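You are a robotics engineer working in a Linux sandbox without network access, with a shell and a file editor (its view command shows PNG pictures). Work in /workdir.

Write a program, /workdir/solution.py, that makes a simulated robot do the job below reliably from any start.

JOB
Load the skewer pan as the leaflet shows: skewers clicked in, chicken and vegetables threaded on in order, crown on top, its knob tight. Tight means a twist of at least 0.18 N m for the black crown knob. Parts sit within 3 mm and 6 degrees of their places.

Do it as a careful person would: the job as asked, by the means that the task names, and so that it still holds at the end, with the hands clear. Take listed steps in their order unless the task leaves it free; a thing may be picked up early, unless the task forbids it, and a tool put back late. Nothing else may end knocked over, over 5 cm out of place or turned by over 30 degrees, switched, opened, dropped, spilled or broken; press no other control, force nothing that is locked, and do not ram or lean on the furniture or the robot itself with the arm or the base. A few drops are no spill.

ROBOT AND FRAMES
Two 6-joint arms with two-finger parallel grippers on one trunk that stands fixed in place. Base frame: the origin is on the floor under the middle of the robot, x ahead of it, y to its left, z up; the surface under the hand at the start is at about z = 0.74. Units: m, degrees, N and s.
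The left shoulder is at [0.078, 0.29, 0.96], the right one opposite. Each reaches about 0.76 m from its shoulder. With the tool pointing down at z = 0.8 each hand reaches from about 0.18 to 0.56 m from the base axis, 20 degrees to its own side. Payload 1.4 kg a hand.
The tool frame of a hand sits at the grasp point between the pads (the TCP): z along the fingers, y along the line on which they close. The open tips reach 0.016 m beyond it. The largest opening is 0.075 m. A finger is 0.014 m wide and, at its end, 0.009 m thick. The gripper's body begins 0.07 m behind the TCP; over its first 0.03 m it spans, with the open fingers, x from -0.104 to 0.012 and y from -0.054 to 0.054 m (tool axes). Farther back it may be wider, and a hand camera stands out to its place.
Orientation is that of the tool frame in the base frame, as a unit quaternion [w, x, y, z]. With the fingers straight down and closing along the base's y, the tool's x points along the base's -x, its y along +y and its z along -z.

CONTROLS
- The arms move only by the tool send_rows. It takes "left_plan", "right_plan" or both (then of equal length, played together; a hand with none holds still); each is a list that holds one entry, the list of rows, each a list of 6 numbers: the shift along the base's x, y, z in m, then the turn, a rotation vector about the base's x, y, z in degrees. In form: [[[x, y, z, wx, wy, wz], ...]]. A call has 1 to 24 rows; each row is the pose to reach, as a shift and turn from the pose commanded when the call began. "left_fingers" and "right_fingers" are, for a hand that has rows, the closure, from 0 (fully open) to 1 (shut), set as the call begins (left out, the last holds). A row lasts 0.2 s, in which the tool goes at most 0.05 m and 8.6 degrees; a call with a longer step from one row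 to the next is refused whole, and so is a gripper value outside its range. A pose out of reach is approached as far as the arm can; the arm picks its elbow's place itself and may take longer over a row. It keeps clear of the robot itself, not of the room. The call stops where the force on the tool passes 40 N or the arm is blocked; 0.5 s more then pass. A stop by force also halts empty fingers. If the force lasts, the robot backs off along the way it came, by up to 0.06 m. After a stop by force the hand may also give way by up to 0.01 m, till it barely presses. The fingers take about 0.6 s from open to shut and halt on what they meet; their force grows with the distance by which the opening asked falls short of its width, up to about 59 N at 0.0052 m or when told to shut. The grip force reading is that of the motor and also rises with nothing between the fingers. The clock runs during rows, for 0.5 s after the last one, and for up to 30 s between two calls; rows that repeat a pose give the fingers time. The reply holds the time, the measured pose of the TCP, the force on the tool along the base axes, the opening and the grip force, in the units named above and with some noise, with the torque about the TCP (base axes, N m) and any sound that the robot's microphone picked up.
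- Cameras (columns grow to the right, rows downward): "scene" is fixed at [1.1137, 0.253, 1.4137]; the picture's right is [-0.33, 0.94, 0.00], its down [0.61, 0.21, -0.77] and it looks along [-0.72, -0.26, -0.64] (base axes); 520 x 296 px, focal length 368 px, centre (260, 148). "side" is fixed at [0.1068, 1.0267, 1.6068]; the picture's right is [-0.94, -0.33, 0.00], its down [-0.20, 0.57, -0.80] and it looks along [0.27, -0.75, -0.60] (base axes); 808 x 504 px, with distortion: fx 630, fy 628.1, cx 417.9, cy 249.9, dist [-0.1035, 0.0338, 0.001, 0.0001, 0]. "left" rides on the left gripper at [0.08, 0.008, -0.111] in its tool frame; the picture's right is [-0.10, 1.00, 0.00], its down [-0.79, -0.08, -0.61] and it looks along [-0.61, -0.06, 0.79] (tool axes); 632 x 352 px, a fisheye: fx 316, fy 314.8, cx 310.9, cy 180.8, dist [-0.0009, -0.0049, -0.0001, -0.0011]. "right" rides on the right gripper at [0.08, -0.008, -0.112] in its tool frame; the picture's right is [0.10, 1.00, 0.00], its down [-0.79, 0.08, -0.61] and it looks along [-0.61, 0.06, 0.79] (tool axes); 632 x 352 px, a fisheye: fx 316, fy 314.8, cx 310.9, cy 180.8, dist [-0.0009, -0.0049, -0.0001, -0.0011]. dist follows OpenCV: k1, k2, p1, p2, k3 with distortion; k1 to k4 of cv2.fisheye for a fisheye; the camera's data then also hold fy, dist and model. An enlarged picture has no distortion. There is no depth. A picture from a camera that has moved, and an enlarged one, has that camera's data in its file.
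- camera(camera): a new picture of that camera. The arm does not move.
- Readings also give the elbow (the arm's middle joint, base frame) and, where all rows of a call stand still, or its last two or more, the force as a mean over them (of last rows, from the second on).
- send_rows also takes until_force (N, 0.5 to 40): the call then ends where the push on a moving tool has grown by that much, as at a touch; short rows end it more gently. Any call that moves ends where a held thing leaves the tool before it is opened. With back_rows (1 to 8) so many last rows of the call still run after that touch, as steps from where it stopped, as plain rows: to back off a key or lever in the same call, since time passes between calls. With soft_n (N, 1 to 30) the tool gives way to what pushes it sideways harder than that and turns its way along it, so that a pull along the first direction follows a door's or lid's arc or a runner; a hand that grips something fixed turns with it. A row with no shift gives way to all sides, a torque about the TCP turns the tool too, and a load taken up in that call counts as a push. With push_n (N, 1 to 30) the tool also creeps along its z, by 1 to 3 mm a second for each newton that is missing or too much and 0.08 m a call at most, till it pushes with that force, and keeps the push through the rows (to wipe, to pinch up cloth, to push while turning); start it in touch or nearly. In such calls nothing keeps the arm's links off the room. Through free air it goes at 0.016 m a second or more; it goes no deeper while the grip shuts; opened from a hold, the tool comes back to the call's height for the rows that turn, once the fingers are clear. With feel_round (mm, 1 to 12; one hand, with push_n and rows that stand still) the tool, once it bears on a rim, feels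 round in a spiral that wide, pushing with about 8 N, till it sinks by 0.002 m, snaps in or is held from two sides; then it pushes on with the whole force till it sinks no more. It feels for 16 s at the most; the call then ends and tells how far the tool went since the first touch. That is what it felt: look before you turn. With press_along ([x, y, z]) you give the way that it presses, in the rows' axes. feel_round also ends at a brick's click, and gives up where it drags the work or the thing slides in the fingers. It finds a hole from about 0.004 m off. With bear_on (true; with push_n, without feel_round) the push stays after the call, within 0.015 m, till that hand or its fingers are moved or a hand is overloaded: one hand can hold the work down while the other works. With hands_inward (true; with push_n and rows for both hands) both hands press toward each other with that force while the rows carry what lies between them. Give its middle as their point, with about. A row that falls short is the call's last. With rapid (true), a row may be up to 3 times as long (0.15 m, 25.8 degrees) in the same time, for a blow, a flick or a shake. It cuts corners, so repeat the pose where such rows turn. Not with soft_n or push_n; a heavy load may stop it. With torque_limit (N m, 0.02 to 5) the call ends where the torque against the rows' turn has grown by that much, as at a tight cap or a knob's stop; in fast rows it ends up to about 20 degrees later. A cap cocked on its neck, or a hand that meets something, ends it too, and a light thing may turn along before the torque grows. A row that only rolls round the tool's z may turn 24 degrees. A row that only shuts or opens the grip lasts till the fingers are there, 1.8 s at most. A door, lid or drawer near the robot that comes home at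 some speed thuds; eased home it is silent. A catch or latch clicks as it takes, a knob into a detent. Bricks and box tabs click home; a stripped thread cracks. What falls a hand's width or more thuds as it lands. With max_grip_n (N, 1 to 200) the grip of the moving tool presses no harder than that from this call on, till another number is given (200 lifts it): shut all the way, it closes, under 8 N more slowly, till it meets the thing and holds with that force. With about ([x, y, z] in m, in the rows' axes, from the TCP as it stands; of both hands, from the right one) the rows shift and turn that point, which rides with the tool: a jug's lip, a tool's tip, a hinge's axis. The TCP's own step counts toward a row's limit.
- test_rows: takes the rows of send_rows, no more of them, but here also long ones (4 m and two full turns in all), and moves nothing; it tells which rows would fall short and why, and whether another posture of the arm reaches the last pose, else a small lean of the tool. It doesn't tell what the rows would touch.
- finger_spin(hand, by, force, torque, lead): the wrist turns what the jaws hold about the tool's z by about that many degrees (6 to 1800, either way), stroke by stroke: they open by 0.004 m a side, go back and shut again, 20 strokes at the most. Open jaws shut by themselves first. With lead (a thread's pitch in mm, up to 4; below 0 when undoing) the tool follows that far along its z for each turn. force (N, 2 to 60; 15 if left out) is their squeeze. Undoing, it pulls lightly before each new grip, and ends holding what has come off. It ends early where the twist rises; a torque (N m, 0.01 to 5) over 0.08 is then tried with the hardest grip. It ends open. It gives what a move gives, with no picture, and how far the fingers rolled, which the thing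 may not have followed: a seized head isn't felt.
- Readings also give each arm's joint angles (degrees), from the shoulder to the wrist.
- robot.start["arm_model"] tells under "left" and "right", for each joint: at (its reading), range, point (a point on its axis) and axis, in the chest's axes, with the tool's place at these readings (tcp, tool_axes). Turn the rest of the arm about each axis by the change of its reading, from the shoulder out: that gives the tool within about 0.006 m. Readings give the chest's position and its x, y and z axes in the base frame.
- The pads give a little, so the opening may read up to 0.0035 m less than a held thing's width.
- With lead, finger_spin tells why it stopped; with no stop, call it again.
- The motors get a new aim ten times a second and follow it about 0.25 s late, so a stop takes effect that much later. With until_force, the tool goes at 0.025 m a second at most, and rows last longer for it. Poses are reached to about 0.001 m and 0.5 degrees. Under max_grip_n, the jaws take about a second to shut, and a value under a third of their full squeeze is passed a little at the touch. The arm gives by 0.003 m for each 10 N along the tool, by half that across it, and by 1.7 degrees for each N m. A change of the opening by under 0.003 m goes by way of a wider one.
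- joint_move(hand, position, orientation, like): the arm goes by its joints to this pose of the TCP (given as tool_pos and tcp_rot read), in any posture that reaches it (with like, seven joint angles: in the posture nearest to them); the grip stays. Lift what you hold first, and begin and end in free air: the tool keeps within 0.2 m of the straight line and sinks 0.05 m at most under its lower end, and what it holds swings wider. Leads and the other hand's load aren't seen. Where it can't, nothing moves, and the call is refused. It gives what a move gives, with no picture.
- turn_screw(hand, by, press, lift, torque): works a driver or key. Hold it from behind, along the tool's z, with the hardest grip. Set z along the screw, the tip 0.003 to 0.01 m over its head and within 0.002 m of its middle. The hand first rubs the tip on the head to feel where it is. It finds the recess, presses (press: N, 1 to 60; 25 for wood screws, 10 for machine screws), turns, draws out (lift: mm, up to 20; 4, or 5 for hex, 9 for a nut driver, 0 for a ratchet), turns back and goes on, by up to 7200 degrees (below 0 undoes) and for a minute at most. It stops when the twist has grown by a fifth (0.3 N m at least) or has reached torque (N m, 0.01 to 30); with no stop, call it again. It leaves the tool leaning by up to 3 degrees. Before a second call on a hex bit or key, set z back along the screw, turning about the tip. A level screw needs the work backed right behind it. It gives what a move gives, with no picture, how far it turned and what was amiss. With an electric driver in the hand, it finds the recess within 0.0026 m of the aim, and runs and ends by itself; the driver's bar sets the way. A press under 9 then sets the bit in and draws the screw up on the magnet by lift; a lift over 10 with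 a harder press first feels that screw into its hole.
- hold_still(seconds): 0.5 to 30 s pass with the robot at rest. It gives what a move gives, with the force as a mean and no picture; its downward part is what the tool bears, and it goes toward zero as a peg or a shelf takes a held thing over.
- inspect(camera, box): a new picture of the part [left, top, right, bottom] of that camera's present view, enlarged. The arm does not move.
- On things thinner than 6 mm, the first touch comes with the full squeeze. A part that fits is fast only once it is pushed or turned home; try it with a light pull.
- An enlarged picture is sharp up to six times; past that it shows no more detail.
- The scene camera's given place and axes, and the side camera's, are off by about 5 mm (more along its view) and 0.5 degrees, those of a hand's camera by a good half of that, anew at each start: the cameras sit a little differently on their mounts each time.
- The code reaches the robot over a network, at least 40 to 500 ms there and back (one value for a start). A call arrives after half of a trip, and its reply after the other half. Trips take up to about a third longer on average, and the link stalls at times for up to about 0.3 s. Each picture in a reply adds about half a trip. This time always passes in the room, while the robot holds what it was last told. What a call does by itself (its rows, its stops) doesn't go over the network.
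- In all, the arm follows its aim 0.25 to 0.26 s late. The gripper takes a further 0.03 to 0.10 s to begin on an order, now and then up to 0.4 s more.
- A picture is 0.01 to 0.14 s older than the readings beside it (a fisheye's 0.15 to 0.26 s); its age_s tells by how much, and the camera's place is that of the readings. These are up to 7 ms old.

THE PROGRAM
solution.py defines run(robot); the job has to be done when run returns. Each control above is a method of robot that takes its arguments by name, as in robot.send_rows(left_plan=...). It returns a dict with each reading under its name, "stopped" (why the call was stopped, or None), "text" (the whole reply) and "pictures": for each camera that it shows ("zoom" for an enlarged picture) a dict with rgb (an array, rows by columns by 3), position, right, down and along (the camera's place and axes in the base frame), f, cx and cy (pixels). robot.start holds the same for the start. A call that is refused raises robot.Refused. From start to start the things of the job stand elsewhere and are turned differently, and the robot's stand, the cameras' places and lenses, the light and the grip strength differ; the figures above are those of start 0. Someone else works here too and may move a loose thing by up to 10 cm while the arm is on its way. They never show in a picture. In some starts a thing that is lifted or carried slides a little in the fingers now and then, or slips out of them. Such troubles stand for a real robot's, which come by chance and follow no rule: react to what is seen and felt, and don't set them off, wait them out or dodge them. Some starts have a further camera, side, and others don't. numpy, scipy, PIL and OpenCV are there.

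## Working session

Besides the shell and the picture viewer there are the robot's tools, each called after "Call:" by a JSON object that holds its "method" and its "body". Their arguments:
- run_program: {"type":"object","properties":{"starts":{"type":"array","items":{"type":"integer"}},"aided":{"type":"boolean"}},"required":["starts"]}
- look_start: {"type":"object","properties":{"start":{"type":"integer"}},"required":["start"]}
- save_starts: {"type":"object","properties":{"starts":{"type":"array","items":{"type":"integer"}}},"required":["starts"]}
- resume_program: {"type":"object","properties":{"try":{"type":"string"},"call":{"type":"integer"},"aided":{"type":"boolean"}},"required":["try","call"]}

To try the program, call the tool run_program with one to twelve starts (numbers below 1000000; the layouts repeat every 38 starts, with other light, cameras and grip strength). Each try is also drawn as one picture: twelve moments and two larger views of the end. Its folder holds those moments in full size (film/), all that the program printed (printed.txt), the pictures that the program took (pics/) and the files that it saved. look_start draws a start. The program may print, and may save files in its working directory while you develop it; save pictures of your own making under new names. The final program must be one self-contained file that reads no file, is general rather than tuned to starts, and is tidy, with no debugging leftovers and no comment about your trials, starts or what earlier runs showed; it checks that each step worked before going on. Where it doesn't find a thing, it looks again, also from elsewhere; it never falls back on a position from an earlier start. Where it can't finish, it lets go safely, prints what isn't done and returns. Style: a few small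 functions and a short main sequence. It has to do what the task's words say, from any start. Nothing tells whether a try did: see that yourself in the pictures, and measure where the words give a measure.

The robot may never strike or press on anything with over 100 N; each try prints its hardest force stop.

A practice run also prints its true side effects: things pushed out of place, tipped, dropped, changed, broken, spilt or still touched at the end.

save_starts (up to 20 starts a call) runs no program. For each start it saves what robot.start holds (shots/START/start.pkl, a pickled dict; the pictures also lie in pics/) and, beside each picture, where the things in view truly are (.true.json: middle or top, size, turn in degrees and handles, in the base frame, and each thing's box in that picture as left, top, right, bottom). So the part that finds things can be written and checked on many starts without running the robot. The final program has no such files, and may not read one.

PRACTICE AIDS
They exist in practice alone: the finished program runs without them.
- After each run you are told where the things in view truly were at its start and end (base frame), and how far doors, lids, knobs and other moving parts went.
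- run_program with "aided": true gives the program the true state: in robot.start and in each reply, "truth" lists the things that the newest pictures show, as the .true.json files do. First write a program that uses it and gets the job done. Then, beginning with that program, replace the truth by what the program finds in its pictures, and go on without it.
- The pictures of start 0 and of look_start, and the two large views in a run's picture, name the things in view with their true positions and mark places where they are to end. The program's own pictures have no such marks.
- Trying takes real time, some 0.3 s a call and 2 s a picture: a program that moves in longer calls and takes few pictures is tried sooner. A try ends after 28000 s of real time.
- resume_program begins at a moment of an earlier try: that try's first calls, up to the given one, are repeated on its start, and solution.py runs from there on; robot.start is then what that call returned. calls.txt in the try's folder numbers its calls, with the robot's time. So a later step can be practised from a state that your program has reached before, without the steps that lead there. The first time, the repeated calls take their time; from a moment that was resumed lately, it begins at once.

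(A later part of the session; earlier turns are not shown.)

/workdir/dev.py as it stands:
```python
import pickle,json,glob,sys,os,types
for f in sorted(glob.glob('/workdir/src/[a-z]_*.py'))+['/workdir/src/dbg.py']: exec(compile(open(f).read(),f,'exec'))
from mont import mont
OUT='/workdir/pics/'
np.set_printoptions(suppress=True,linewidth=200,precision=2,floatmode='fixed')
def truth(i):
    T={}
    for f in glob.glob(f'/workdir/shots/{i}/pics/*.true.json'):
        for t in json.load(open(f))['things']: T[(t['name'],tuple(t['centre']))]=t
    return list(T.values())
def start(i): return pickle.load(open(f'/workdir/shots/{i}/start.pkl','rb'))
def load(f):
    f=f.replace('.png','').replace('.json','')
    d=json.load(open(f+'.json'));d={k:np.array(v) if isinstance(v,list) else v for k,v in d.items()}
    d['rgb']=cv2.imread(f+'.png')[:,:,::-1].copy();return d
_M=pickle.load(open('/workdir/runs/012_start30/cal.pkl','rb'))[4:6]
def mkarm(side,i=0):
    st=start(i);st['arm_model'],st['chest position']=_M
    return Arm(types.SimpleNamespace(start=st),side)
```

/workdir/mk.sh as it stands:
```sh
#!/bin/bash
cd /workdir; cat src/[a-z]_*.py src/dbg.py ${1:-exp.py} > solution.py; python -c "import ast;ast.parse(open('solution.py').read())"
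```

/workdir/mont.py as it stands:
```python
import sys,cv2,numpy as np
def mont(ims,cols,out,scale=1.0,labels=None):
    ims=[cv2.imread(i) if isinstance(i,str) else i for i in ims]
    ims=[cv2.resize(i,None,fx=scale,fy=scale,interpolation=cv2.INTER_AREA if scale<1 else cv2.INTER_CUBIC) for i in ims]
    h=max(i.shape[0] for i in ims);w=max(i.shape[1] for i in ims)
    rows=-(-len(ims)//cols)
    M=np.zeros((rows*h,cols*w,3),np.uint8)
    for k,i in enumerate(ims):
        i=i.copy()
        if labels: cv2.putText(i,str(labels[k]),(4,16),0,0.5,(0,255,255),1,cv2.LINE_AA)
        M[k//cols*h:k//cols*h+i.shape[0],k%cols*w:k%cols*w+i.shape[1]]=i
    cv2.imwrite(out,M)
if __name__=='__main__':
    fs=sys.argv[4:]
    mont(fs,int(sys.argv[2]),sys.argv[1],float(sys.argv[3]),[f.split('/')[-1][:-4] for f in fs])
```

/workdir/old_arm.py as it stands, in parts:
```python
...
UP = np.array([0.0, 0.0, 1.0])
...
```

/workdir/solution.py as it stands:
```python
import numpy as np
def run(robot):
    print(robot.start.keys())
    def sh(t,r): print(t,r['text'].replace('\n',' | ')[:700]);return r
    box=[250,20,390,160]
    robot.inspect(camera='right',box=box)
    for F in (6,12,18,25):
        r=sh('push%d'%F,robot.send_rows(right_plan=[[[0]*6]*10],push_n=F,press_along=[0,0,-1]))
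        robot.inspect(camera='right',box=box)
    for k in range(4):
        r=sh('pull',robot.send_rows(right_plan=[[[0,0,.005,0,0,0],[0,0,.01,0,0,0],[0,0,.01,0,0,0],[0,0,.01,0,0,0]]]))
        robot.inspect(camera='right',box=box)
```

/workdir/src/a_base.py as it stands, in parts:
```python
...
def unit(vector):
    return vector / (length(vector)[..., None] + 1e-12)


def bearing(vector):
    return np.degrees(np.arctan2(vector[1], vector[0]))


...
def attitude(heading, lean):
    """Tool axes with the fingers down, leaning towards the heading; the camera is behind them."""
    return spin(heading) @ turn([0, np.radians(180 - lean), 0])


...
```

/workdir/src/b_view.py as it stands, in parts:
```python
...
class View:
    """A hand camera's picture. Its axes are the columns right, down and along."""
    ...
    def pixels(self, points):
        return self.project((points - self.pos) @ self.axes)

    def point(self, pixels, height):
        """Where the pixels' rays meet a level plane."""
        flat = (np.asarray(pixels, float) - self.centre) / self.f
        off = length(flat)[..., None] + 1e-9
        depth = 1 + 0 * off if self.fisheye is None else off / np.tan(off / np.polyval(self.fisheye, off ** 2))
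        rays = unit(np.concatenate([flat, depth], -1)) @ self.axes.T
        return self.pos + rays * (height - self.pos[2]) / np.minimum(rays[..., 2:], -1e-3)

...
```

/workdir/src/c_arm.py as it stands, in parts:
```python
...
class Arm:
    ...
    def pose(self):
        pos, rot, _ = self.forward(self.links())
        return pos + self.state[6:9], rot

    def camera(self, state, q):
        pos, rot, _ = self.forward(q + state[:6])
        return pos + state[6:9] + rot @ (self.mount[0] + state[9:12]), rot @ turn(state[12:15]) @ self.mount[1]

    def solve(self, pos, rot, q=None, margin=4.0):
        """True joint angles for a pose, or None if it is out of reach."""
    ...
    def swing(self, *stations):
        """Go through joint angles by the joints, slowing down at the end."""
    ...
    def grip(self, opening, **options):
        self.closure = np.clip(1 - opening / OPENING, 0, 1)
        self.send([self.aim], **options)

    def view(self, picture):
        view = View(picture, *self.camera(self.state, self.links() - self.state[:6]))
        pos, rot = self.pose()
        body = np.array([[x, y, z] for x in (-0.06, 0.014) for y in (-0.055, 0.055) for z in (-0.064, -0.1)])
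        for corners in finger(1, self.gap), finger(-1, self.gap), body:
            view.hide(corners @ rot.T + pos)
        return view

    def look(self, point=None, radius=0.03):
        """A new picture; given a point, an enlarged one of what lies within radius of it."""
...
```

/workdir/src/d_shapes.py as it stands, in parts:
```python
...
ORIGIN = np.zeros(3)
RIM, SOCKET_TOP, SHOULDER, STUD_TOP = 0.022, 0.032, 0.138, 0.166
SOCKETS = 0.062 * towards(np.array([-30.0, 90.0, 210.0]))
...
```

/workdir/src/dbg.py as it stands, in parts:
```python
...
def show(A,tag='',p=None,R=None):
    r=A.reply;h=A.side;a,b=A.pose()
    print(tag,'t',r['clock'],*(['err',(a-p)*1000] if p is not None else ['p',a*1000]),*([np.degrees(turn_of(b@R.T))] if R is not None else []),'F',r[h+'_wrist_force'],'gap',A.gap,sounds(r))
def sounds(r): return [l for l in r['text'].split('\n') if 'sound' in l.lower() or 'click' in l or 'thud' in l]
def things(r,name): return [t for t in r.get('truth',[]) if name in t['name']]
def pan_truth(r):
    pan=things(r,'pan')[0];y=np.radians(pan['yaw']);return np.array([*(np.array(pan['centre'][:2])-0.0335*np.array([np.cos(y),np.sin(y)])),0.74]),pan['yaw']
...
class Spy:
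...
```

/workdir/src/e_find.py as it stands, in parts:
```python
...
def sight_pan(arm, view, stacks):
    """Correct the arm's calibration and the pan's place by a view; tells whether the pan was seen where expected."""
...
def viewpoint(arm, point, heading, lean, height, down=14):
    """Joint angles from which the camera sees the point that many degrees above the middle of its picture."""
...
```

```bash
cd /workdir && python - <<'E'
import re
for l in open('runs/017_start0/printed.txt'):
    print(re.sub(r'left_[^|]*\| ','',l)[:900])
E
cat runs/017_start0/calls.txt | tail -20; python mont.py pics/m.png 5 0.5 runs/017_start0/pics/*zoom.png; ls runs/017_start0/pics
```

```text
dict_keys(['stopped', 'text', '3.08 times; it has an f, cx and cy of its own', 'truth', 'pictures', 'arm_model'])

push6 clock: 73.6 | right_tool_pos: [0.62, -0.141, 0.849] | right_tcp_rot: [0.264, -0.131, 0.955, 0.04] | right_wrist_force: [0.8, 1.6, 7.9] | right_mean force: [3.68, 1.96, 10.72] | right_torque: [-0.13, 0.31, -0.14] | right_finger_gap: 0.0048 | right_finger_force: 59.2 | right_joint angles: [15.7, 58.7, 0.0, 49.5, 41.0, 89.5, 0.2] | right_elbow: [0.

push12 clock: 77.0 | right_tool_pos: [0.6203, -0.1405, 0.8485] | right_tcp_rot: [0.266, -0.131, 0.954, 0.041] | right_wrist_force: [5.2, 2.8, 14.0] | right_mean force: [4.37, 1.99, 12.24] | right_torque: [-0.23, 0.5, -0.15] | right_finger_gap: 0.0048 | right_finger_force: 58.9 | right_joint angles: [15.7, 58.5, 0.0, 50.2, 40.2, 89.5, 0.2] | right_elbow

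push18 clock: 80.4 | right_tool_pos: [0.6309, -0.1382, 0.8461] | right_tcp_rot: [0.288, -0.131, 0.947, 0.045] | right_wrist_force: [-1.1, 1.3, 14.0] | right_mean force: [2.89, 1.7, 15.71] | right_torque: [-0.23, 0.5, -0.1] | right_finger_gap: 0.0048 | right_finger_force: 58.8 | right_joint angles: [15.7, 58.4, 0.0, 51.6, 36.1, 89.4, 0.2] | right_elbow: [

push25 clock: 83.8 | right_tool_pos: [0.6703, -0.1297, 0.8091] | right_tcp_rot: [0.363, -0.129, 0.921, 0.054] | right_wrist_force: [0.9, -0.5, 9.5] | right_mean force: [-0.22, 0.54, 12.49] | right_torque: [-0.14, 0.24, -0.05] | right_finger_gap: 0.0043 | right_finger_force: 59.0 | right_joint angles: [15.4, 64.1, 0.0, 53.7, 19.2, 89.3, -0.2] | right_el

pull clock: 86.0 | right_tool_pos: [0.67, -0.1301, 0.8093] | right_tcp_rot: [0.362, -0.13, 0.921, 0.055] | right_wrist_force: [1.4, 0.0, 8.9] | right_mean force: [3.08, 1.11, 8.11] | right_torque: [-0.08, 0.07, -0.06] | right_finger_gap: 0.0043 | right_finger_force: 59.3 | right_joint angles: [15.4, 64.1, 0.0, 53.7, 19.4, 89.3, -0.3] | right_elbow: [

pull clock: 88.7 | right_tool_pos: [0.6722, -0.1287, 0.8115] | right_tcp_rot: [0.366, -0.129, 0.92, 0.054] | right_wrist_force: [-1.1, -0.4, 1.4] | right_mean force: [0.35, 0.08, 5.44] | right_torque: [0.03, 0.0, 0.03] | right_finger_gap: 0.0043 | right_finger_force: 58.8 | right_joint angles: [15.5, 63.9, 0.0, 53.6, 19.0, 89.4, -0.2] | right_elbow:

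pull clock: 90.9 | right_tool_pos: [0.6724, -0.1288, 0.8132] | right_tcp_rot: [0.366, -0.129, 0.92, 0.054] | right_wrist_force: [-3.1, -1.1, -2.0] | right_mean force: [-4.35, -1.26, -1.88] | right_torque: [0.04, -0.18, -0.01] | right_finger_gap: 0.0043 | right_finger_force: 59.1 | right_joint angles: [15.5, 63.8, 0.0, 53.6, 19.1, 89.4, -0.2] | ri

pull clock: 93.0 | right_tool_pos: [0.6721, -0.1287, 0.815] | right_tcp_rot: [0.366, -0.129, 0.92, 0.054] | right_wrist_force: [-4.9, -1.7, -4.7] | right_mean force: [-4.88, -1.35, -3.75] | right_torque: [0.04, -0.26, 0.05] | right_finger_gap: 0.0043 | right_finger_force: 59.2 | right_joint angles: [15.5, 63.8, 0.0, 53.1, 19.7, 89.4, -0.2] | right_e

38 68.3 s send_rows
39 69.6 s send_rows
40 70.0 s inspect
41 70.5 s inspect
42 73.6 s send_rows
43 73.9 s inspect
44 77.0 s send_rows
45 77.4 s inspect
46 80.4 s send_rows
47 80.8 s inspect
48 83.8 s send_rows
49 84.1 s inspect
50 86.0 s send_rows
51 86.3 s inspect
52 88.7 s send_rows
53 89.0 s inspect
54 90.9 s send_rows
55 91.2 s inspect
56 93.0 s send_rows
57 93.4 s inspect
052_zoom.json
052_zoom.png
053_zoom.json
053_zoom.png
056_zoom.json
056_zoom.png
058_zoom.json
058_zoom.png
061_zoom.json
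061_zoom.png
063_zoom.json
063_zoom.png
066_zoom.json
066_zoom.png
068_zoom.json
068_zoom.png
070_zoom.json
070_zoom.png
073_zoom.json
073_zoom.png
```

View /workdir/pics/m.png

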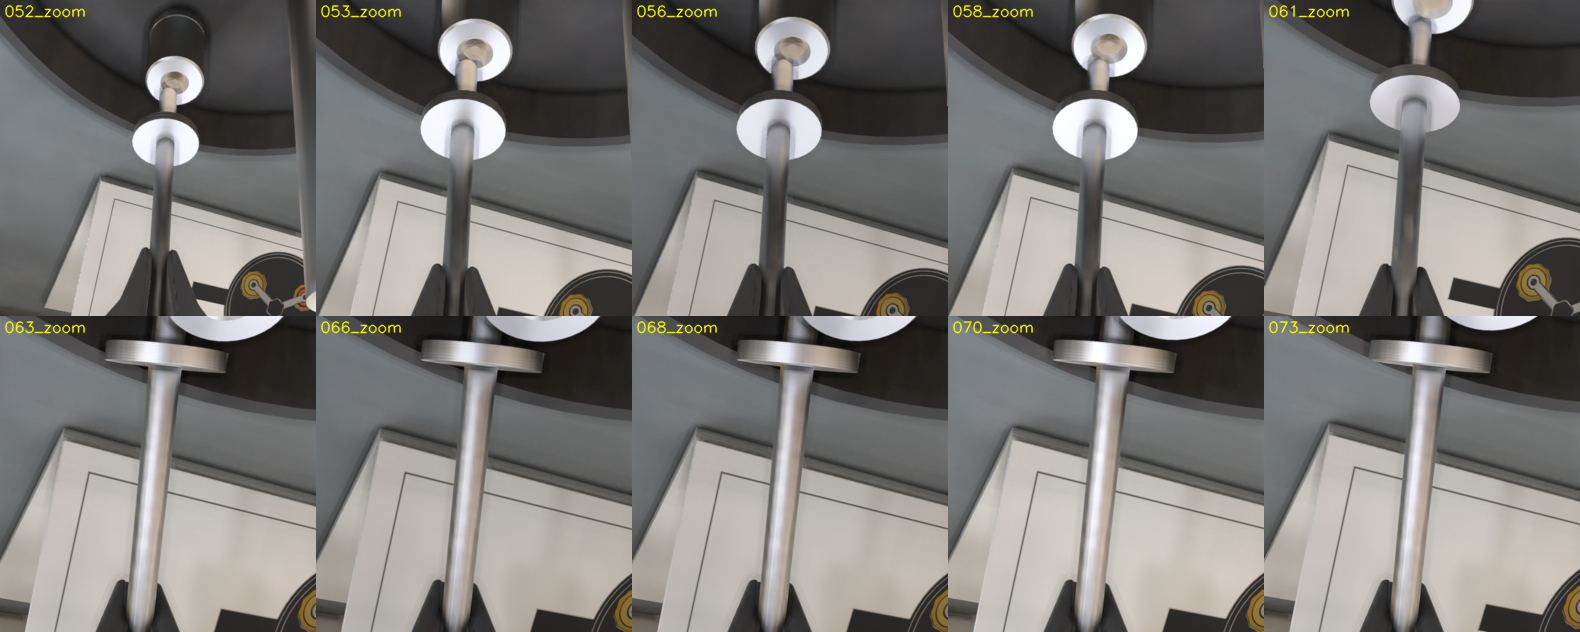

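```bash
cd /workdir
python - <<'E'
import re
s=open('src/d_shapes.py').read()
s=s.replace("RIM, SOCKET_TOP, SHOULDER, STUD_TOP = 0.022, 0.032, 0.138, 0.166","RIM, SOCKET_TOP, SHOULDER, STUD_TOP = 0.020, 0.0295, 0.135, 0.163")
open('src/d_shapes.py','w').write(s)
s=open('src/dbg.py').read()
s=s.replace("""def sounds(r): return [l for l in r['text'].split('\\n') if 'sound' in l.lower() or 'click' in l or 'thud' in l]""",
"""def sounds(r): return [l for l in r['text'].split('\\n') if l.strip() and not l.startswith(('left_','right_','clock','chest','truth')) and 'picture' not in l and 'pics/' not in l]""")
open('src/dbg.py','w').write(s)
E
cat > exp2.py <<'E'
def calib(A,robot,stacks=(-1,-1,-1)):
    robot.camera(camera='scene');c,yaw=pan_truth(robot.last)
    A.state[15:]=[*c[:2],yaw];A.cov[15:,15:]=np.diag([.01,.01,3])**2
    rad=bearing(c-A.base)
    for h,l,z in ((0,10,1.0),(-45,0,.97),(-15,30,1.0),(45,0,.97),(15,20,1.08)):
        q=viewpoint(A,c+UP*.03,rad+h,l,z)
        if q is None: print('no view',h,l,z);continue
        A.swing(q);v=A.look();ok=sight_pan(A,v,stacks)
    print(ok,A.state[:6],A.state[6:12]*1000,np.degrees(A.state[12:15]),(A.state[15:17]-pan_truth(robot.last)[0][:2])*1000,A.state[17]-yaw)
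def run(robot):
    robot=Spy(robot)
    A=Arm(robot,'right');L=Arm(robot,'left')
    L.swing(L.solve(np.array([.25,.45,1.0]),attitude(30,0)))
    calib(A,robot)
    A.swing(A.solve(np.array([.35,-.3,1.0]),attitude(0,0),A.middle))
    calib(L,robot)
    out=[]
    for h,gap in ((0,.075),(0,.0),(-90,.075),(-90,.0),(90,.075),(90,.04)):
        p=np.array([.36,-.17,.97])
        A.grip(gap);A.swing(A.solve(p,attitude(h,0),A.middle))
        if not out: L.swing(L.solve(np.array([.36,.04,1.0]),attitude(-90,45),L.middle))
        v=L.look(p+UP*.08,.14);out.append((v.rgb,v.pos,v.axes,v.f,v.centre,A.pose(),A.gap))
    pickle.dump(out,open('grip.pkl','wb'))
    L.swing(L.solve(np.array([.25,.45,1.0]),attitude(30,0),L.middle))
    c=np.r_[A.state[15:17],TABLE];R=attitude(bearing(c-A.base),25)
    A.grip(.04);A.swing(A.solve(c+UP*.22,R,A.middle));A.go(c+UP*.11,R);A.grip(0)
    d=unit(A.base-c*FLAT)
    for k in range(1,5):
        A.go(c+UP*.11+d*.02*k,R,step=.007,free=False);show(A,'drag',c+UP*.11+d*.02*k,R)
        robot.camera(camera='scene');print(pan_truth(robot.last)[0]*1000-c*1000,pan_truth(robot.last)[1])
    p,r=A.pose();A.go(p,r,free=False);A.grip(.04);A.go(p+UP*.11,r)
E
./mk.sh exp2.py
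```

```text
(no output)
```

Call:
{"method": "run_program", "body": {"starts": [0], "aided": true}}

```text
start 0: the program ran to its end; ended at 113 s after 58 calls; force stops 0; side effects: none; picture: runs/018_start0/film.png
truly, at the start (base frame, m): skewer pan middle [0.551, -0.165, 0.821], turned -97.0 degrees; squash round middle [0.5, 0.166, 0.761], turned -84.0 degrees; chicken chunk middle [0.444, 0.419, 0.751], turned -33.0 degrees; courgette round middle [0.292, 0.334, 0.757], turned 111.0 degrees; carrot round middle [0.559, 0.088, 0.751], turned -105.0 degrees; courgette round middle [0.441, 0.076, 0.761], turned 95.0 degrees; chicken chunk middle [0.634, 0.079, 0.751], turned 67.0 degrees; courgette round middle [0.299, 0.163, 0.758], turned 1.0 degrees; squash round middle [0.385, 0.182, 0.761], turned -118.0 degrees; carrot round middle [0.511, 0.236, 0.761], turned -61.0 degrees; chicken chunk middle [0.479, 0.359, 0.761], turned -90.0 degrees; carrot round middle [0.28, 0.022, 0.751], turned 40.0 degrees; squash round middle [0.355, 0.007, 0.751], turned -80.0 degrees; three-armed crown middle [0.347, -0.294, 0.749], turned -76.0 degrees; steel skewer middle [0.325, -0.064, 0.823], turned -72.0 degrees; steel skewer middle [0.339, -0.107, 0.823], turned -72.0 degrees
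truly, at the end (base frame, m): skewer pan middle [0.493, -0.184, 0.821], turned -99.0 degrees; squash round middle [0.5, 0.166, 0.761], turned -84.0 degrees; chicken chunk middle [0.444, 0.419, 0.751], turned -33.0 degrees; courgette round middle [0.292, 0.334, 0.757], turned 111.0 degrees; carrot round middle [0.559, 0.088, 0.751], turned -105.0 degrees; courgette round middle [0.441, 0.076, 0.761], turned 95.0 degrees; chicken chunk middle [0.634, 0.079, 0.751], turned 67.0 degrees; courgette round middle [0.299, 0.163, 0.758], turned 1.0 degrees; squash round middle [0.385, 0.182, 0.761], turned -118.0 degrees; carrot round middle [0.511, 0.236, 0.761], turned -61.0 degrees; chicken chunk middle [0.479, 0.359, 0.761], turned -90.0 degrees; carrot round middle [0.28, 0.022, 0.751], turned 40.0 degrees; squash round middle [0.355, 0.007, 0.751], turned -80.0 degrees; three-armed crown middle [0.347, -0.294, 0.749], turned -76.0 degrees; steel skewer middle [0.325, -0.064, 0.823], turned -72.0 degrees; steel skewer middle [0.339, -0.107, 0.823], turned -72.0 degrees
33 ["right joints allow a turn about the tool's z of: [10.0, -240.0]"]
   SOUND 34 ["right joints allow a turn about the tool's z of: [10.0, -240.0]"]
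   SOUND 35 ['2.10 times; it has an f, cx and cy of its own']
   SOUND 36 ["right joints allow a turn about the tool's z of: [10.0, -240.0]"]
   SOUND 37 ["right joints allow a turn about the tool's z of: [170.0, -70.0]"]
   SOUND 38 ["right joints allow a turn about the tool's z of: [190.0, -50.0]"]
   SOUND 39 ['2.10 times; it has an f, cx and cy of its own']
   SOUND 40 ["right joints allow a turn about the tool's z of: [190.0, -50.0]"]
   SOUND 41 ["right joints allow a turn about the tool's z of: [180.0, -60.0]"]
   SOUND 42 ['2.10 times; it has an f, cx and cy of its own']
   SOUND 43 ["left joints allow a turn about the tool's z of: [120.0, -130.0]"]
   SOUND 44 ["right joints allow a turn about the tool's z of: [180.0, -60.0]"]
   SOUND 45 ["right joints allow a turn about the tool's z of: [120.0, -120.0]"]
   SOUND 46 ["right joints allow a turn about the tool's z of: [120.0, -120.0]"]
   SOUND 47 ["right joints allow a turn about the tool's z of: [120.0, -120.0]"]
   SOUND 48 ["right joints allow a turn about the tool's z of: [120.0, -120.0]"]
drag t 98.1 err [17.8  4.1 -2.7] [ 1.0 -3.5  0.1] F [17.2, 7.5, -3.8] gap 0.0113 ["right joints allow a turn about the tool's z of: [120.0, -120.0]"]
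   SOUND 49 ['taken']
[-2.0 -0.6  0.0] -98.0
   SOUND 50 ["right joints allow a turn about the tool's z of: [120.0, -120.0]"]
drag t 100.9 err [19.9  6.0 -3.2] [ 1.1 -4.0  0.1] F [16.8, 3.7, -5.8] gap 0.0113 ["right joints allow a turn about the tool's z of: [120.0, -120.0]"]
   SOUND 51 ['taken']
[-18.4  -6.7   0.0] -99.0
   SOUND 52 ["right joints allow a turn about the tool's z of: [120.0, -120.0]"]
drag t 103.7 err [20.4  5.6 -3.4] [ 1.0 -4.1 -0.3] F [16.6, 3.2, -7.0] gap 0.0113 ["right joints allow a turn about the tool's z of: [120.0, -120.0]"]
   SOUND 53 ['taken']
[-36.9 -12.8   0.0] -100.0
   SOUND 54 ["right joints allow a turn about the tool's z of: [120.0, -120.0]"]
drag t 106.5 err [18.3  5.8 -4.2] [ 1.0 -3.9 -0.3] F [14.2, 2.9, -7.5] gap 0.0113 ["right joints allow a turn about the tool's z of: [120.0, -120.0]"]
   SOUND 55 ['taken']
[-57.4 -18.7   0.0] -99.0
   SOUND 56 ["right joints allow a turn about the tool's z of: [120.0, -120.0]"]
   SOUND 57 ["right joints allow a turn about the tool's z of: [120.0, -120.0]"]
   SOUND 58 ["right joints allow a turn about the tool's z of: [120.0, -120.0]"]
```

```bash
cd /workdir && python - <<'E'
s=open('src/dbg.py').read()
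s=s.replace("""not l.startswith(('left_','right_','clock','chest','truth'))""","""not l.startswith(('left_','right_','clock','chest','truth','taken','left joints','right joints')) and 'cx and cy' not in l""")
open('src/dbg.py','w').write(s)
E
grep -v SOUND runs/018_start0/printed.txt | head -16; cat > g3.py <<'E'
from dev import *
out=pickle.load(open('runs/018_start0/grip.pkl','rb'))
ims=[]
for k,(rgb,pos,axes,f,c,(p,R),gap) in enumerate(out):
    v=View(dict(rgb=rgb,f=f[0],cx=c[0]+.5,cy=c[1]+.5),pos,axes)
    im=(255*(rgb[:,:,::-1]/255.)**.7).astype(np.uint8).copy()
    ax=np.array([1,0,0]) if k<2 else np.array([0,1,0])
    for a in np.arange(-.12,.121,.02):
        for z in np.arange(-.2,.021,.02):
            u=v.pixels((ax*a+UP*z)@R.T+p);cv2.circle(im,tuple(np.int32(u)),2,(0,0,255) if abs(a)<1e-6 or abs(z)<1e-6 or abs(z+.1)<1e-6 else (0,255,0),-1)
    u=v.pixels(np.array([.08,-.008,-.112])@R.T+p);cv2.circle(im,tuple(np.int32(u)),4,(255,0,255),-1)
    ims.append(im)
cv2.imwrite('pics/m.png',np.vstack([np.hstack(ims[:3]),np.hstack(ims[3:])]))
E
python g3.py
```

```text
  [1] pan 0.69 [ 556.8 -131.0  738.5] [  0.7   0.5 -97.9]
  [2] pan 0.65 [ 553.7 -133.0  739.4] [ -0.5   0.1 -97.3]
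  [3] pan 0.64 [ 556.6 -133.3  739.1] [  0.2   0.3 -97.7]
  [4] pan 0.64 [ 556.0 -134.8  738.7] [ -0.4  -0.1 -97.2]
  [5] pan 0.54 [ 557.2 -132.5  740.2] [ -0.0  -0.0 -97.1]
True [ 0.0 -0.3 -0.2  0.6  0.6 -0.9] [ 0.7  2.5 -1.2 -1.1  0.4 -0.0] [-0.1 -0.1 -0.0] [ 1.6 -0.4] -0.08696269673650647
  [6] pan 0.74 [ 567.3 -124.2  741.9] [  3.1   0.2 -97.4]
  [7] pan 0.74 [ 560.2 -128.7  736.8] [  0.2   0.5 -97.1]
  [8] pan 0.72 [ 555.0 -132.3  738.6] [  0.0   0.1 -98.2]
no view 45 0 0.97
  [9] pan 0.78 [ 556.1 -134.4  741.5] [  0.0  -0.1 -98.0]
True [-0.1 -0.3 -0.2  1.0 -2.6  0.2] [ 4.3  6.8 -3.9 -1.4 -0.6  0.5] [ 0.2 -0.2  0.0] [ 0.2 -1.1] -1.0429551664355756
drag t 98.1 err [17.8  4.1 -2.7] [ 1.0 -3.5  0.1] F [17.2, 7.5, -3.8] gap 0.0113 ["right joints allow a turn about the tool's z of: [120.0, -120.0]"]
[-2.0 -0.6  0.0] -98.0
drag t 100.9 err [19.9  6.0 -3.2] [ 1.1 -4.0  0.1] F [16.8, 3.7, -5.8] gap 0.0113 ["right joints allow a turn about the tool's z of: [120.0, -120.0]"]
[-18.4  -6.7   0.0] -99.0
```

View /workdir/pics/m.png

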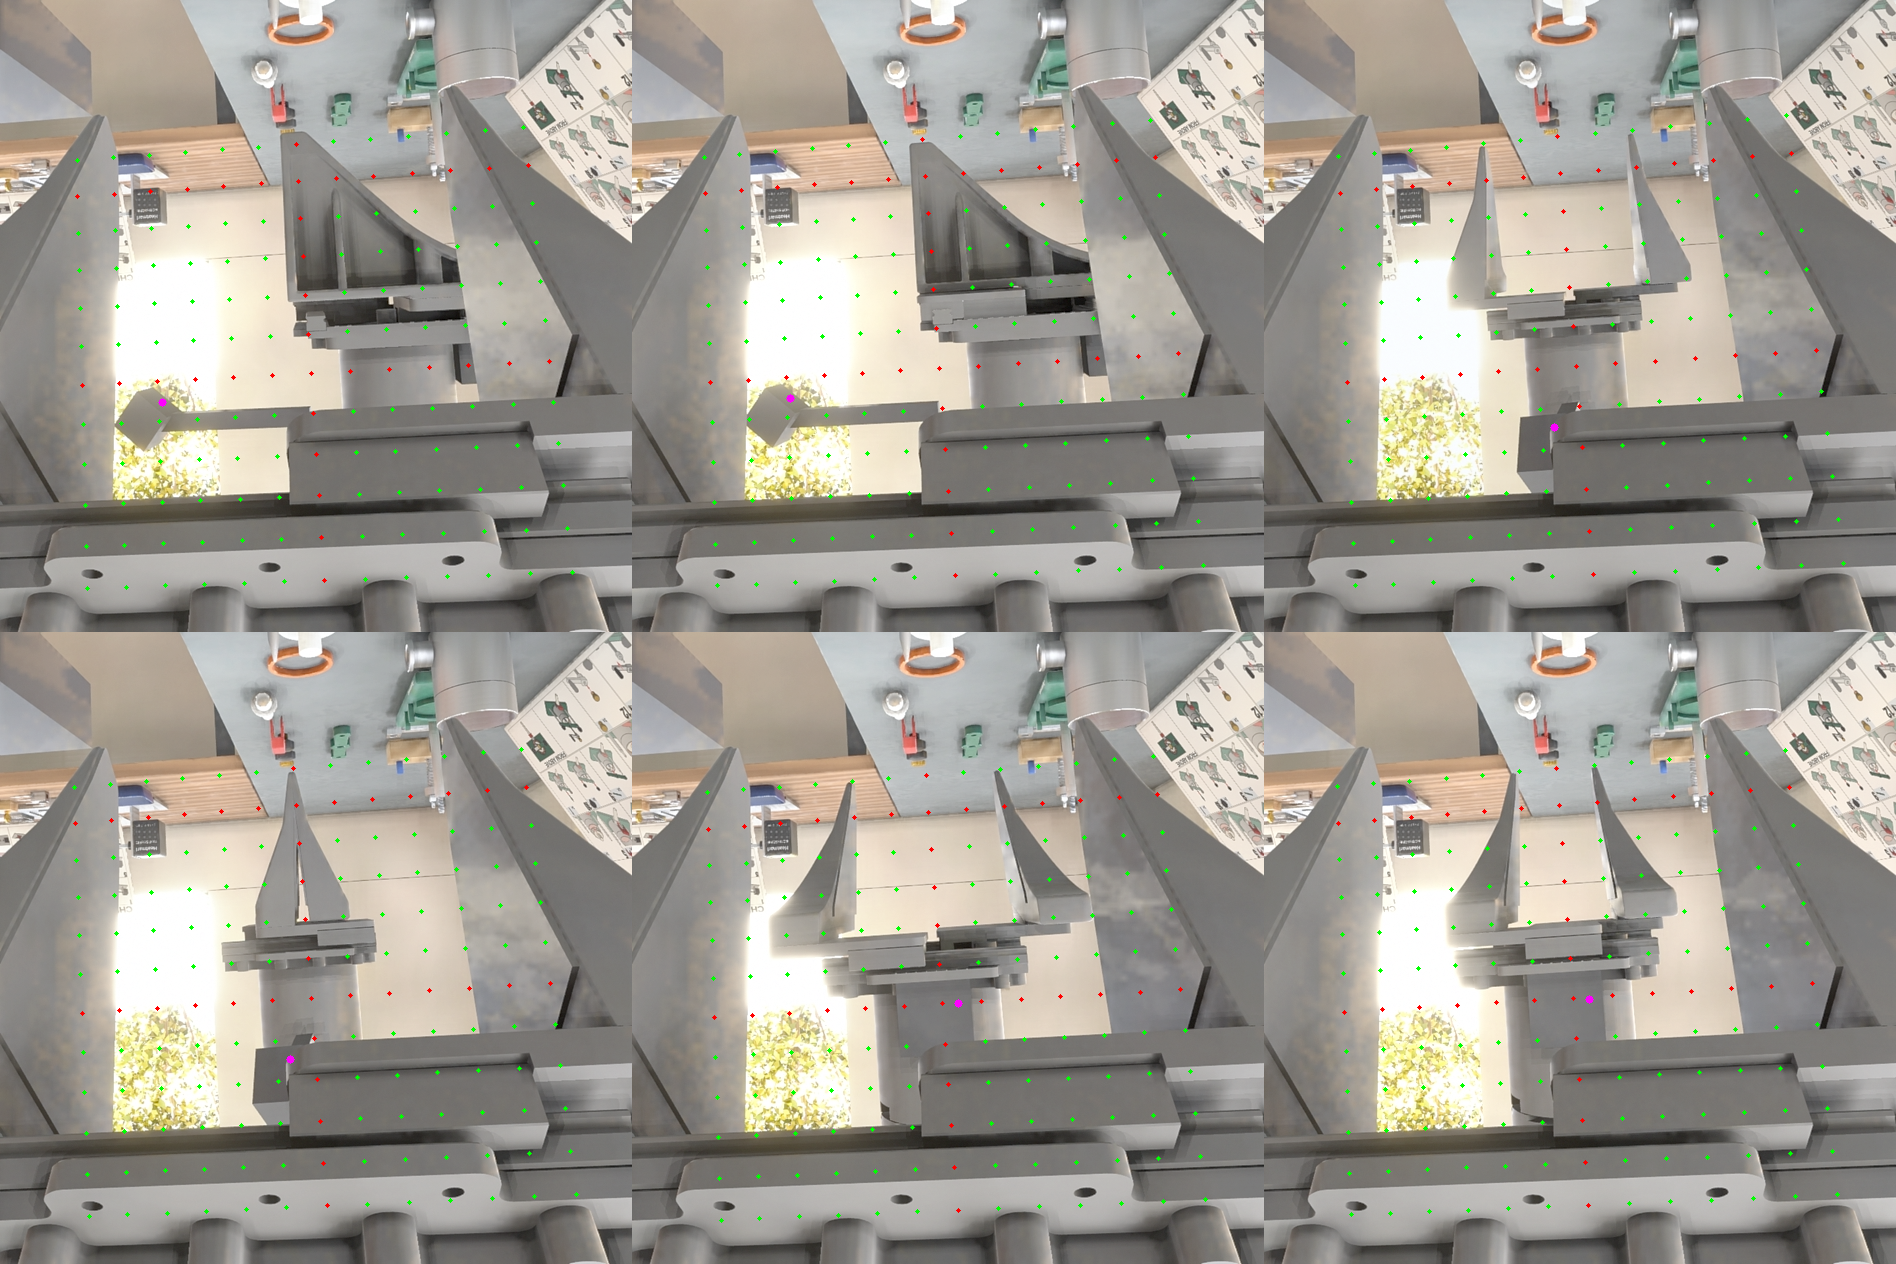

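```bash
cd /workdir
cat > exp3.py <<'E'
def calib(A,robot,stacks=(-1,-1,-1)):
    robot.camera(camera='scene');c,yaw=pan_truth(robot.last)
    A.state[15:]=[*c[:2],yaw];A.cov[15:,15:]=np.diag([.01,.01,3])**2
    rad=bearing(c-A.base)
    for h,l,z in ((0,10,1.0),(-45,0,.97),(-15,30,1.0),(45,0,.97),(15,20,1.08)):
        q=viewpoint(A,c+UP*.03,rad+h,l,z)
        if q is None: print('no view',h,l,z);continue
        A.swing(q);v=A.look();ok=sight_pan(A,v,stacks)
def run(robot):
    robot=Spy(robot)
    A=Arm(robot,'right');L=Arm(robot,'left')
    L.swing(L.solve(np.array([.25,.45,1.0]),attitude(30,0)))
    calib(A,robot)
    for t in robot.start['truth']: print(t['name'],t['centre'],t.get('size'))
    crown=np.array(things(robot.start,'crown')[0]['centre'])
    A.swing(viewpoint(A,np.array([.42,-.27,.75]),0,0,1.0));A.look()
    for p in (crown,np.array([.41,-.205,.75])):
        for h,l,z in ((-40,0,.9),(-10,25,.87),(-70,0,.86)):
            q=viewpoint(A,p,h,l,z,down=8)
            if q is None: continue
            A.swing(q);A.look(p,.07)
    A.swing(A.solve(np.array([.35,-.3,1.0]),attitude(0,0),A.middle))
    A.swing(A.solve(np.array([.25,-.45,1.0]),attitude(-30,0),A.middle))
    calib(L,robot)
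    for t in robot.start['truth']:
        p=np.array(t['centre'])
        if ('round' in t['name'] or 'chunk' in t['name']) and p[1]>.15:
            for l,z in ((5,.88),(30,.87)):
                q=viewpoint(L,p,bearing(p-L.base),l,z,down=8)
                if q is None: continue
                L.swing(q);L.look(p,.04)
E
./mk.sh exp3.py; python - <<'E'
import cv2
im=cv2.imread('/workdir/shots/0/pics/000_right.png');cv2.imwrite('/workdir/pics/m.png',cv2.resize(im,None,fx=2,fy=2))
E
```

```text
(no output)
```

View /workdir/pics/m.png

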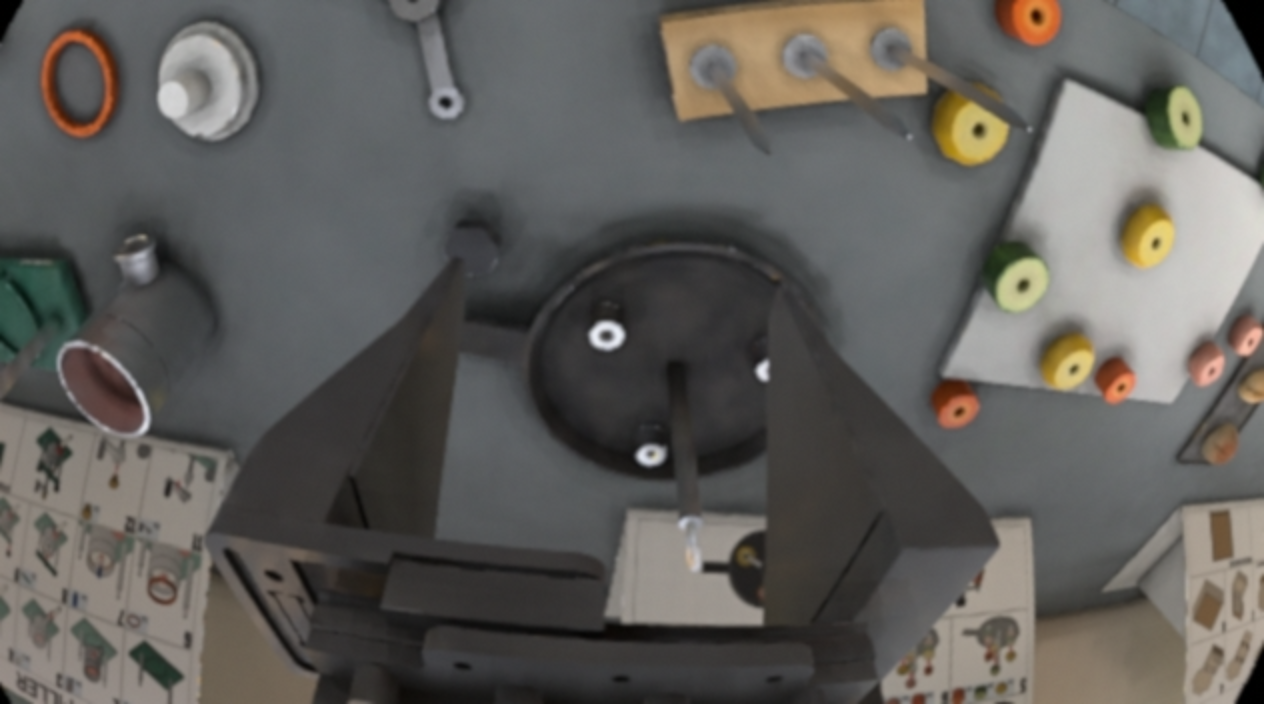

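```bash
cd /workdir && python - <<'E'
from dev import *
A=mkarm('right',0);v=A.view(start(0)['pictures']['right']);p=v.point([236,124],.765);print(p*1000)
s=open('exp3.py').read().replace('[.41,-.205,.75]','[%.3f,%.3f,.755]'%tuple(p[:2])).replace('((-40,0,.9),(-10,25,.87),(-70,0,.86))','((-40,0,.92),(-10,30,.93),(-70,10,.88))').replace('((5,.88),(30,.87))','((5,.88),(30,.89))')
open('exp3.py','w').write(s)
E
./mk.sh exp3.py
```

```text
[ 467.29 -261.05  765.00]
```

Call:
{"method": "run_program", "body": {"starts": [0], "aided": true}}

```text
start 0: the program ran to its end; ended at 104 s after 53 calls; force stops 0; side effects: none; picture: runs/019_start0/film.png
truly, at the start (base frame, m): skewer pan middle [0.551, -0.165, 0.821], turned -97.0 degrees; squash round middle [0.5, 0.166, 0.761], turned -84.0 degrees; chicken chunk middle [0.444, 0.419, 0.751], turned -33.0 degrees; courgette round middle [0.292, 0.334, 0.757], turned 111.0 degrees; carrot round middle [0.559, 0.088, 0.751], turned -105.0 degrees; courgette round middle [0.441, 0.076, 0.761], turned 95.0 degrees; chicken chunk middle [0.634, 0.079, 0.751], turned 67.0 degrees; courgette round middle [0.299, 0.163, 0.758], turned 1.0 degrees; squash round middle [0.385, 0.182, 0.761], turned -118.0 degrees; carrot round middle [0.511, 0.236, 0.761], turned -61.0 degrees; chicken chunk middle [0.479, 0.359, 0.761], turned -90.0 degrees; carrot round middle [0.28, 0.022, 0.751], turned 40.0 degrees; squash round middle [0.355, 0.007, 0.751], turned -80.0 degrees; three-armed crown middle [0.347, -0.294, 0.749], turned -76.0 degrees; steel skewer middle [0.325, -0.064, 0.823], turned -72.0 degrees; steel skewer middle [0.339, -0.107, 0.823], turned -72.0 degrees
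truly, at the end (base frame, m): skewer pan middle [0.551, -0.165, 0.821], turned -97.0 degrees; squash round middle [0.5, 0.166, 0.761], turned -84.0 degrees; chicken chunk middle [0.444, 0.419, 0.751], turned -33.0 degrees; courgette round middle [0.292, 0.334, 0.757], turned 111.0 degrees; carrot round middle [0.559, 0.088, 0.751], turned -105.0 degrees; courgette round middle [0.441, 0.076, 0.761], turned 95.0 degrees; chicken chunk middle [0.634, 0.079, 0.751], turned 67.0 degrees; courgette round middle [0.299, 0.163, 0.758], turned 1.0 degrees; squash round middle [0.385, 0.182, 0.761], turned -118.0 degrees; carrot round middle [0.511, 0.236, 0.761], turned -61.0 degrees; chicken chunk middle [0.479, 0.359, 0.761], turned -90.0 degrees; carrot round middle [0.28, 0.022, 0.751], turned 40.0 degrees; squash round middle [0.355, 0.007, 0.751], turned -80.0 degrees; three-armed crown middle [0.347, -0.294, 0.749], turned -76.0 degrees; steel skewer middle [0.325, -0.064, 0.823], turned -72.0 degrees; steel skewer middle [0.339, -0.107, 0.823], turned -72.0 degrees
  [1] pan 0.65 [ 557.1 -131.2  738.5] [  0.5   0.5 -98.2]
  [2] pan 0.63 [ 555.8 -130.6  739.6] [  0.1   0.1 -97.3]
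  [3] pan 0.50 [ 556.2 -132.1  737.7] [ -0.2   0.0 -97.1]
  [4] pan 0.60 [ 556.6 -133.7  739.3] [ -0.3   0.0 -97.4]
  [5] pan 0.55 [ 557.8 -131.8  740.6] [  0.0   0.0 -97.2]
skewer pan [0.551, -0.165, 0.821] [0.263, 0.196, 0.163]
squash round [0.5, 0.166, 0.761] [0.048, 0.05, 0.022]
chicken chunk [0.444, 0.419, 0.751] [0.038, 0.04, 0.022]
courgette round [0.292, 0.334, 0.757] [0.042, 0.044, 0.022]
carrot round [0.559, 0.088, 0.751] [0.032, 0.034, 0.022]
courgette round [0.441, 0.076, 0.761] [0.042, 0.044, 0.022]
chicken chunk [0.634, 0.079, 0.751] [0.038, 0.04, 0.022]
courgette round [0.299, 0.163, 0.758] [0.042, 0.044, 0.022]
squash round [0.385, 0.182, 0.761] [0.048, 0.05, 0.022]
carrot round [0.511, 0.236, 0.761] [0.032, 0.034, 0.022]
chicken chunk [0.479, 0.359, 0.761] [0.038, 0.04, 0.022]
carrot round [0.28, 0.022, 0.751] [0.032, 0.034, 0.022]
squash round [0.355, 0.007, 0.751] [0.048, 0.05, 0.022]
three-armed crown [0.347, -0.294, 0.749] [0.126, 0.111, 0.018]
steel skewer [0.325, -0.064, 0.823] [0.021, 0.021, 0.147]
steel skewer [0.339, -0.107, 0.823] [0.021, 0.021, 0.147]
  [6] pan 0.73 [ 567.2 -123.5  741.9] [  3.2   0.3 -97.3]
  [7] pan 0.69 [ 561.0 -128.2  737.2] [  0.4   0.3 -97.0]
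  [8] pan 0.75 [ 554.1 -133.0  738.7] [ -0.1   0.1 -98.1]
no view 45 0 0.97
  [9] pan 0.73 [ 556.3 -134.1  741.7] [  0.1  -0.1 -98.0]
   SOUND 40 ["left hand out of reach, approached as far as the arm can: row 8 (row 8: the arm would meet the robot's body; short by 0.01 m and 2.0 degrees)"]
```

```bash
cd /workdir && ls runs/019_start0/pics/*zoom.png | wc -l; python mont.py pics/m.png 6 0.5 runs/019_start0/pics/*zoom.png
```

```text
14
```

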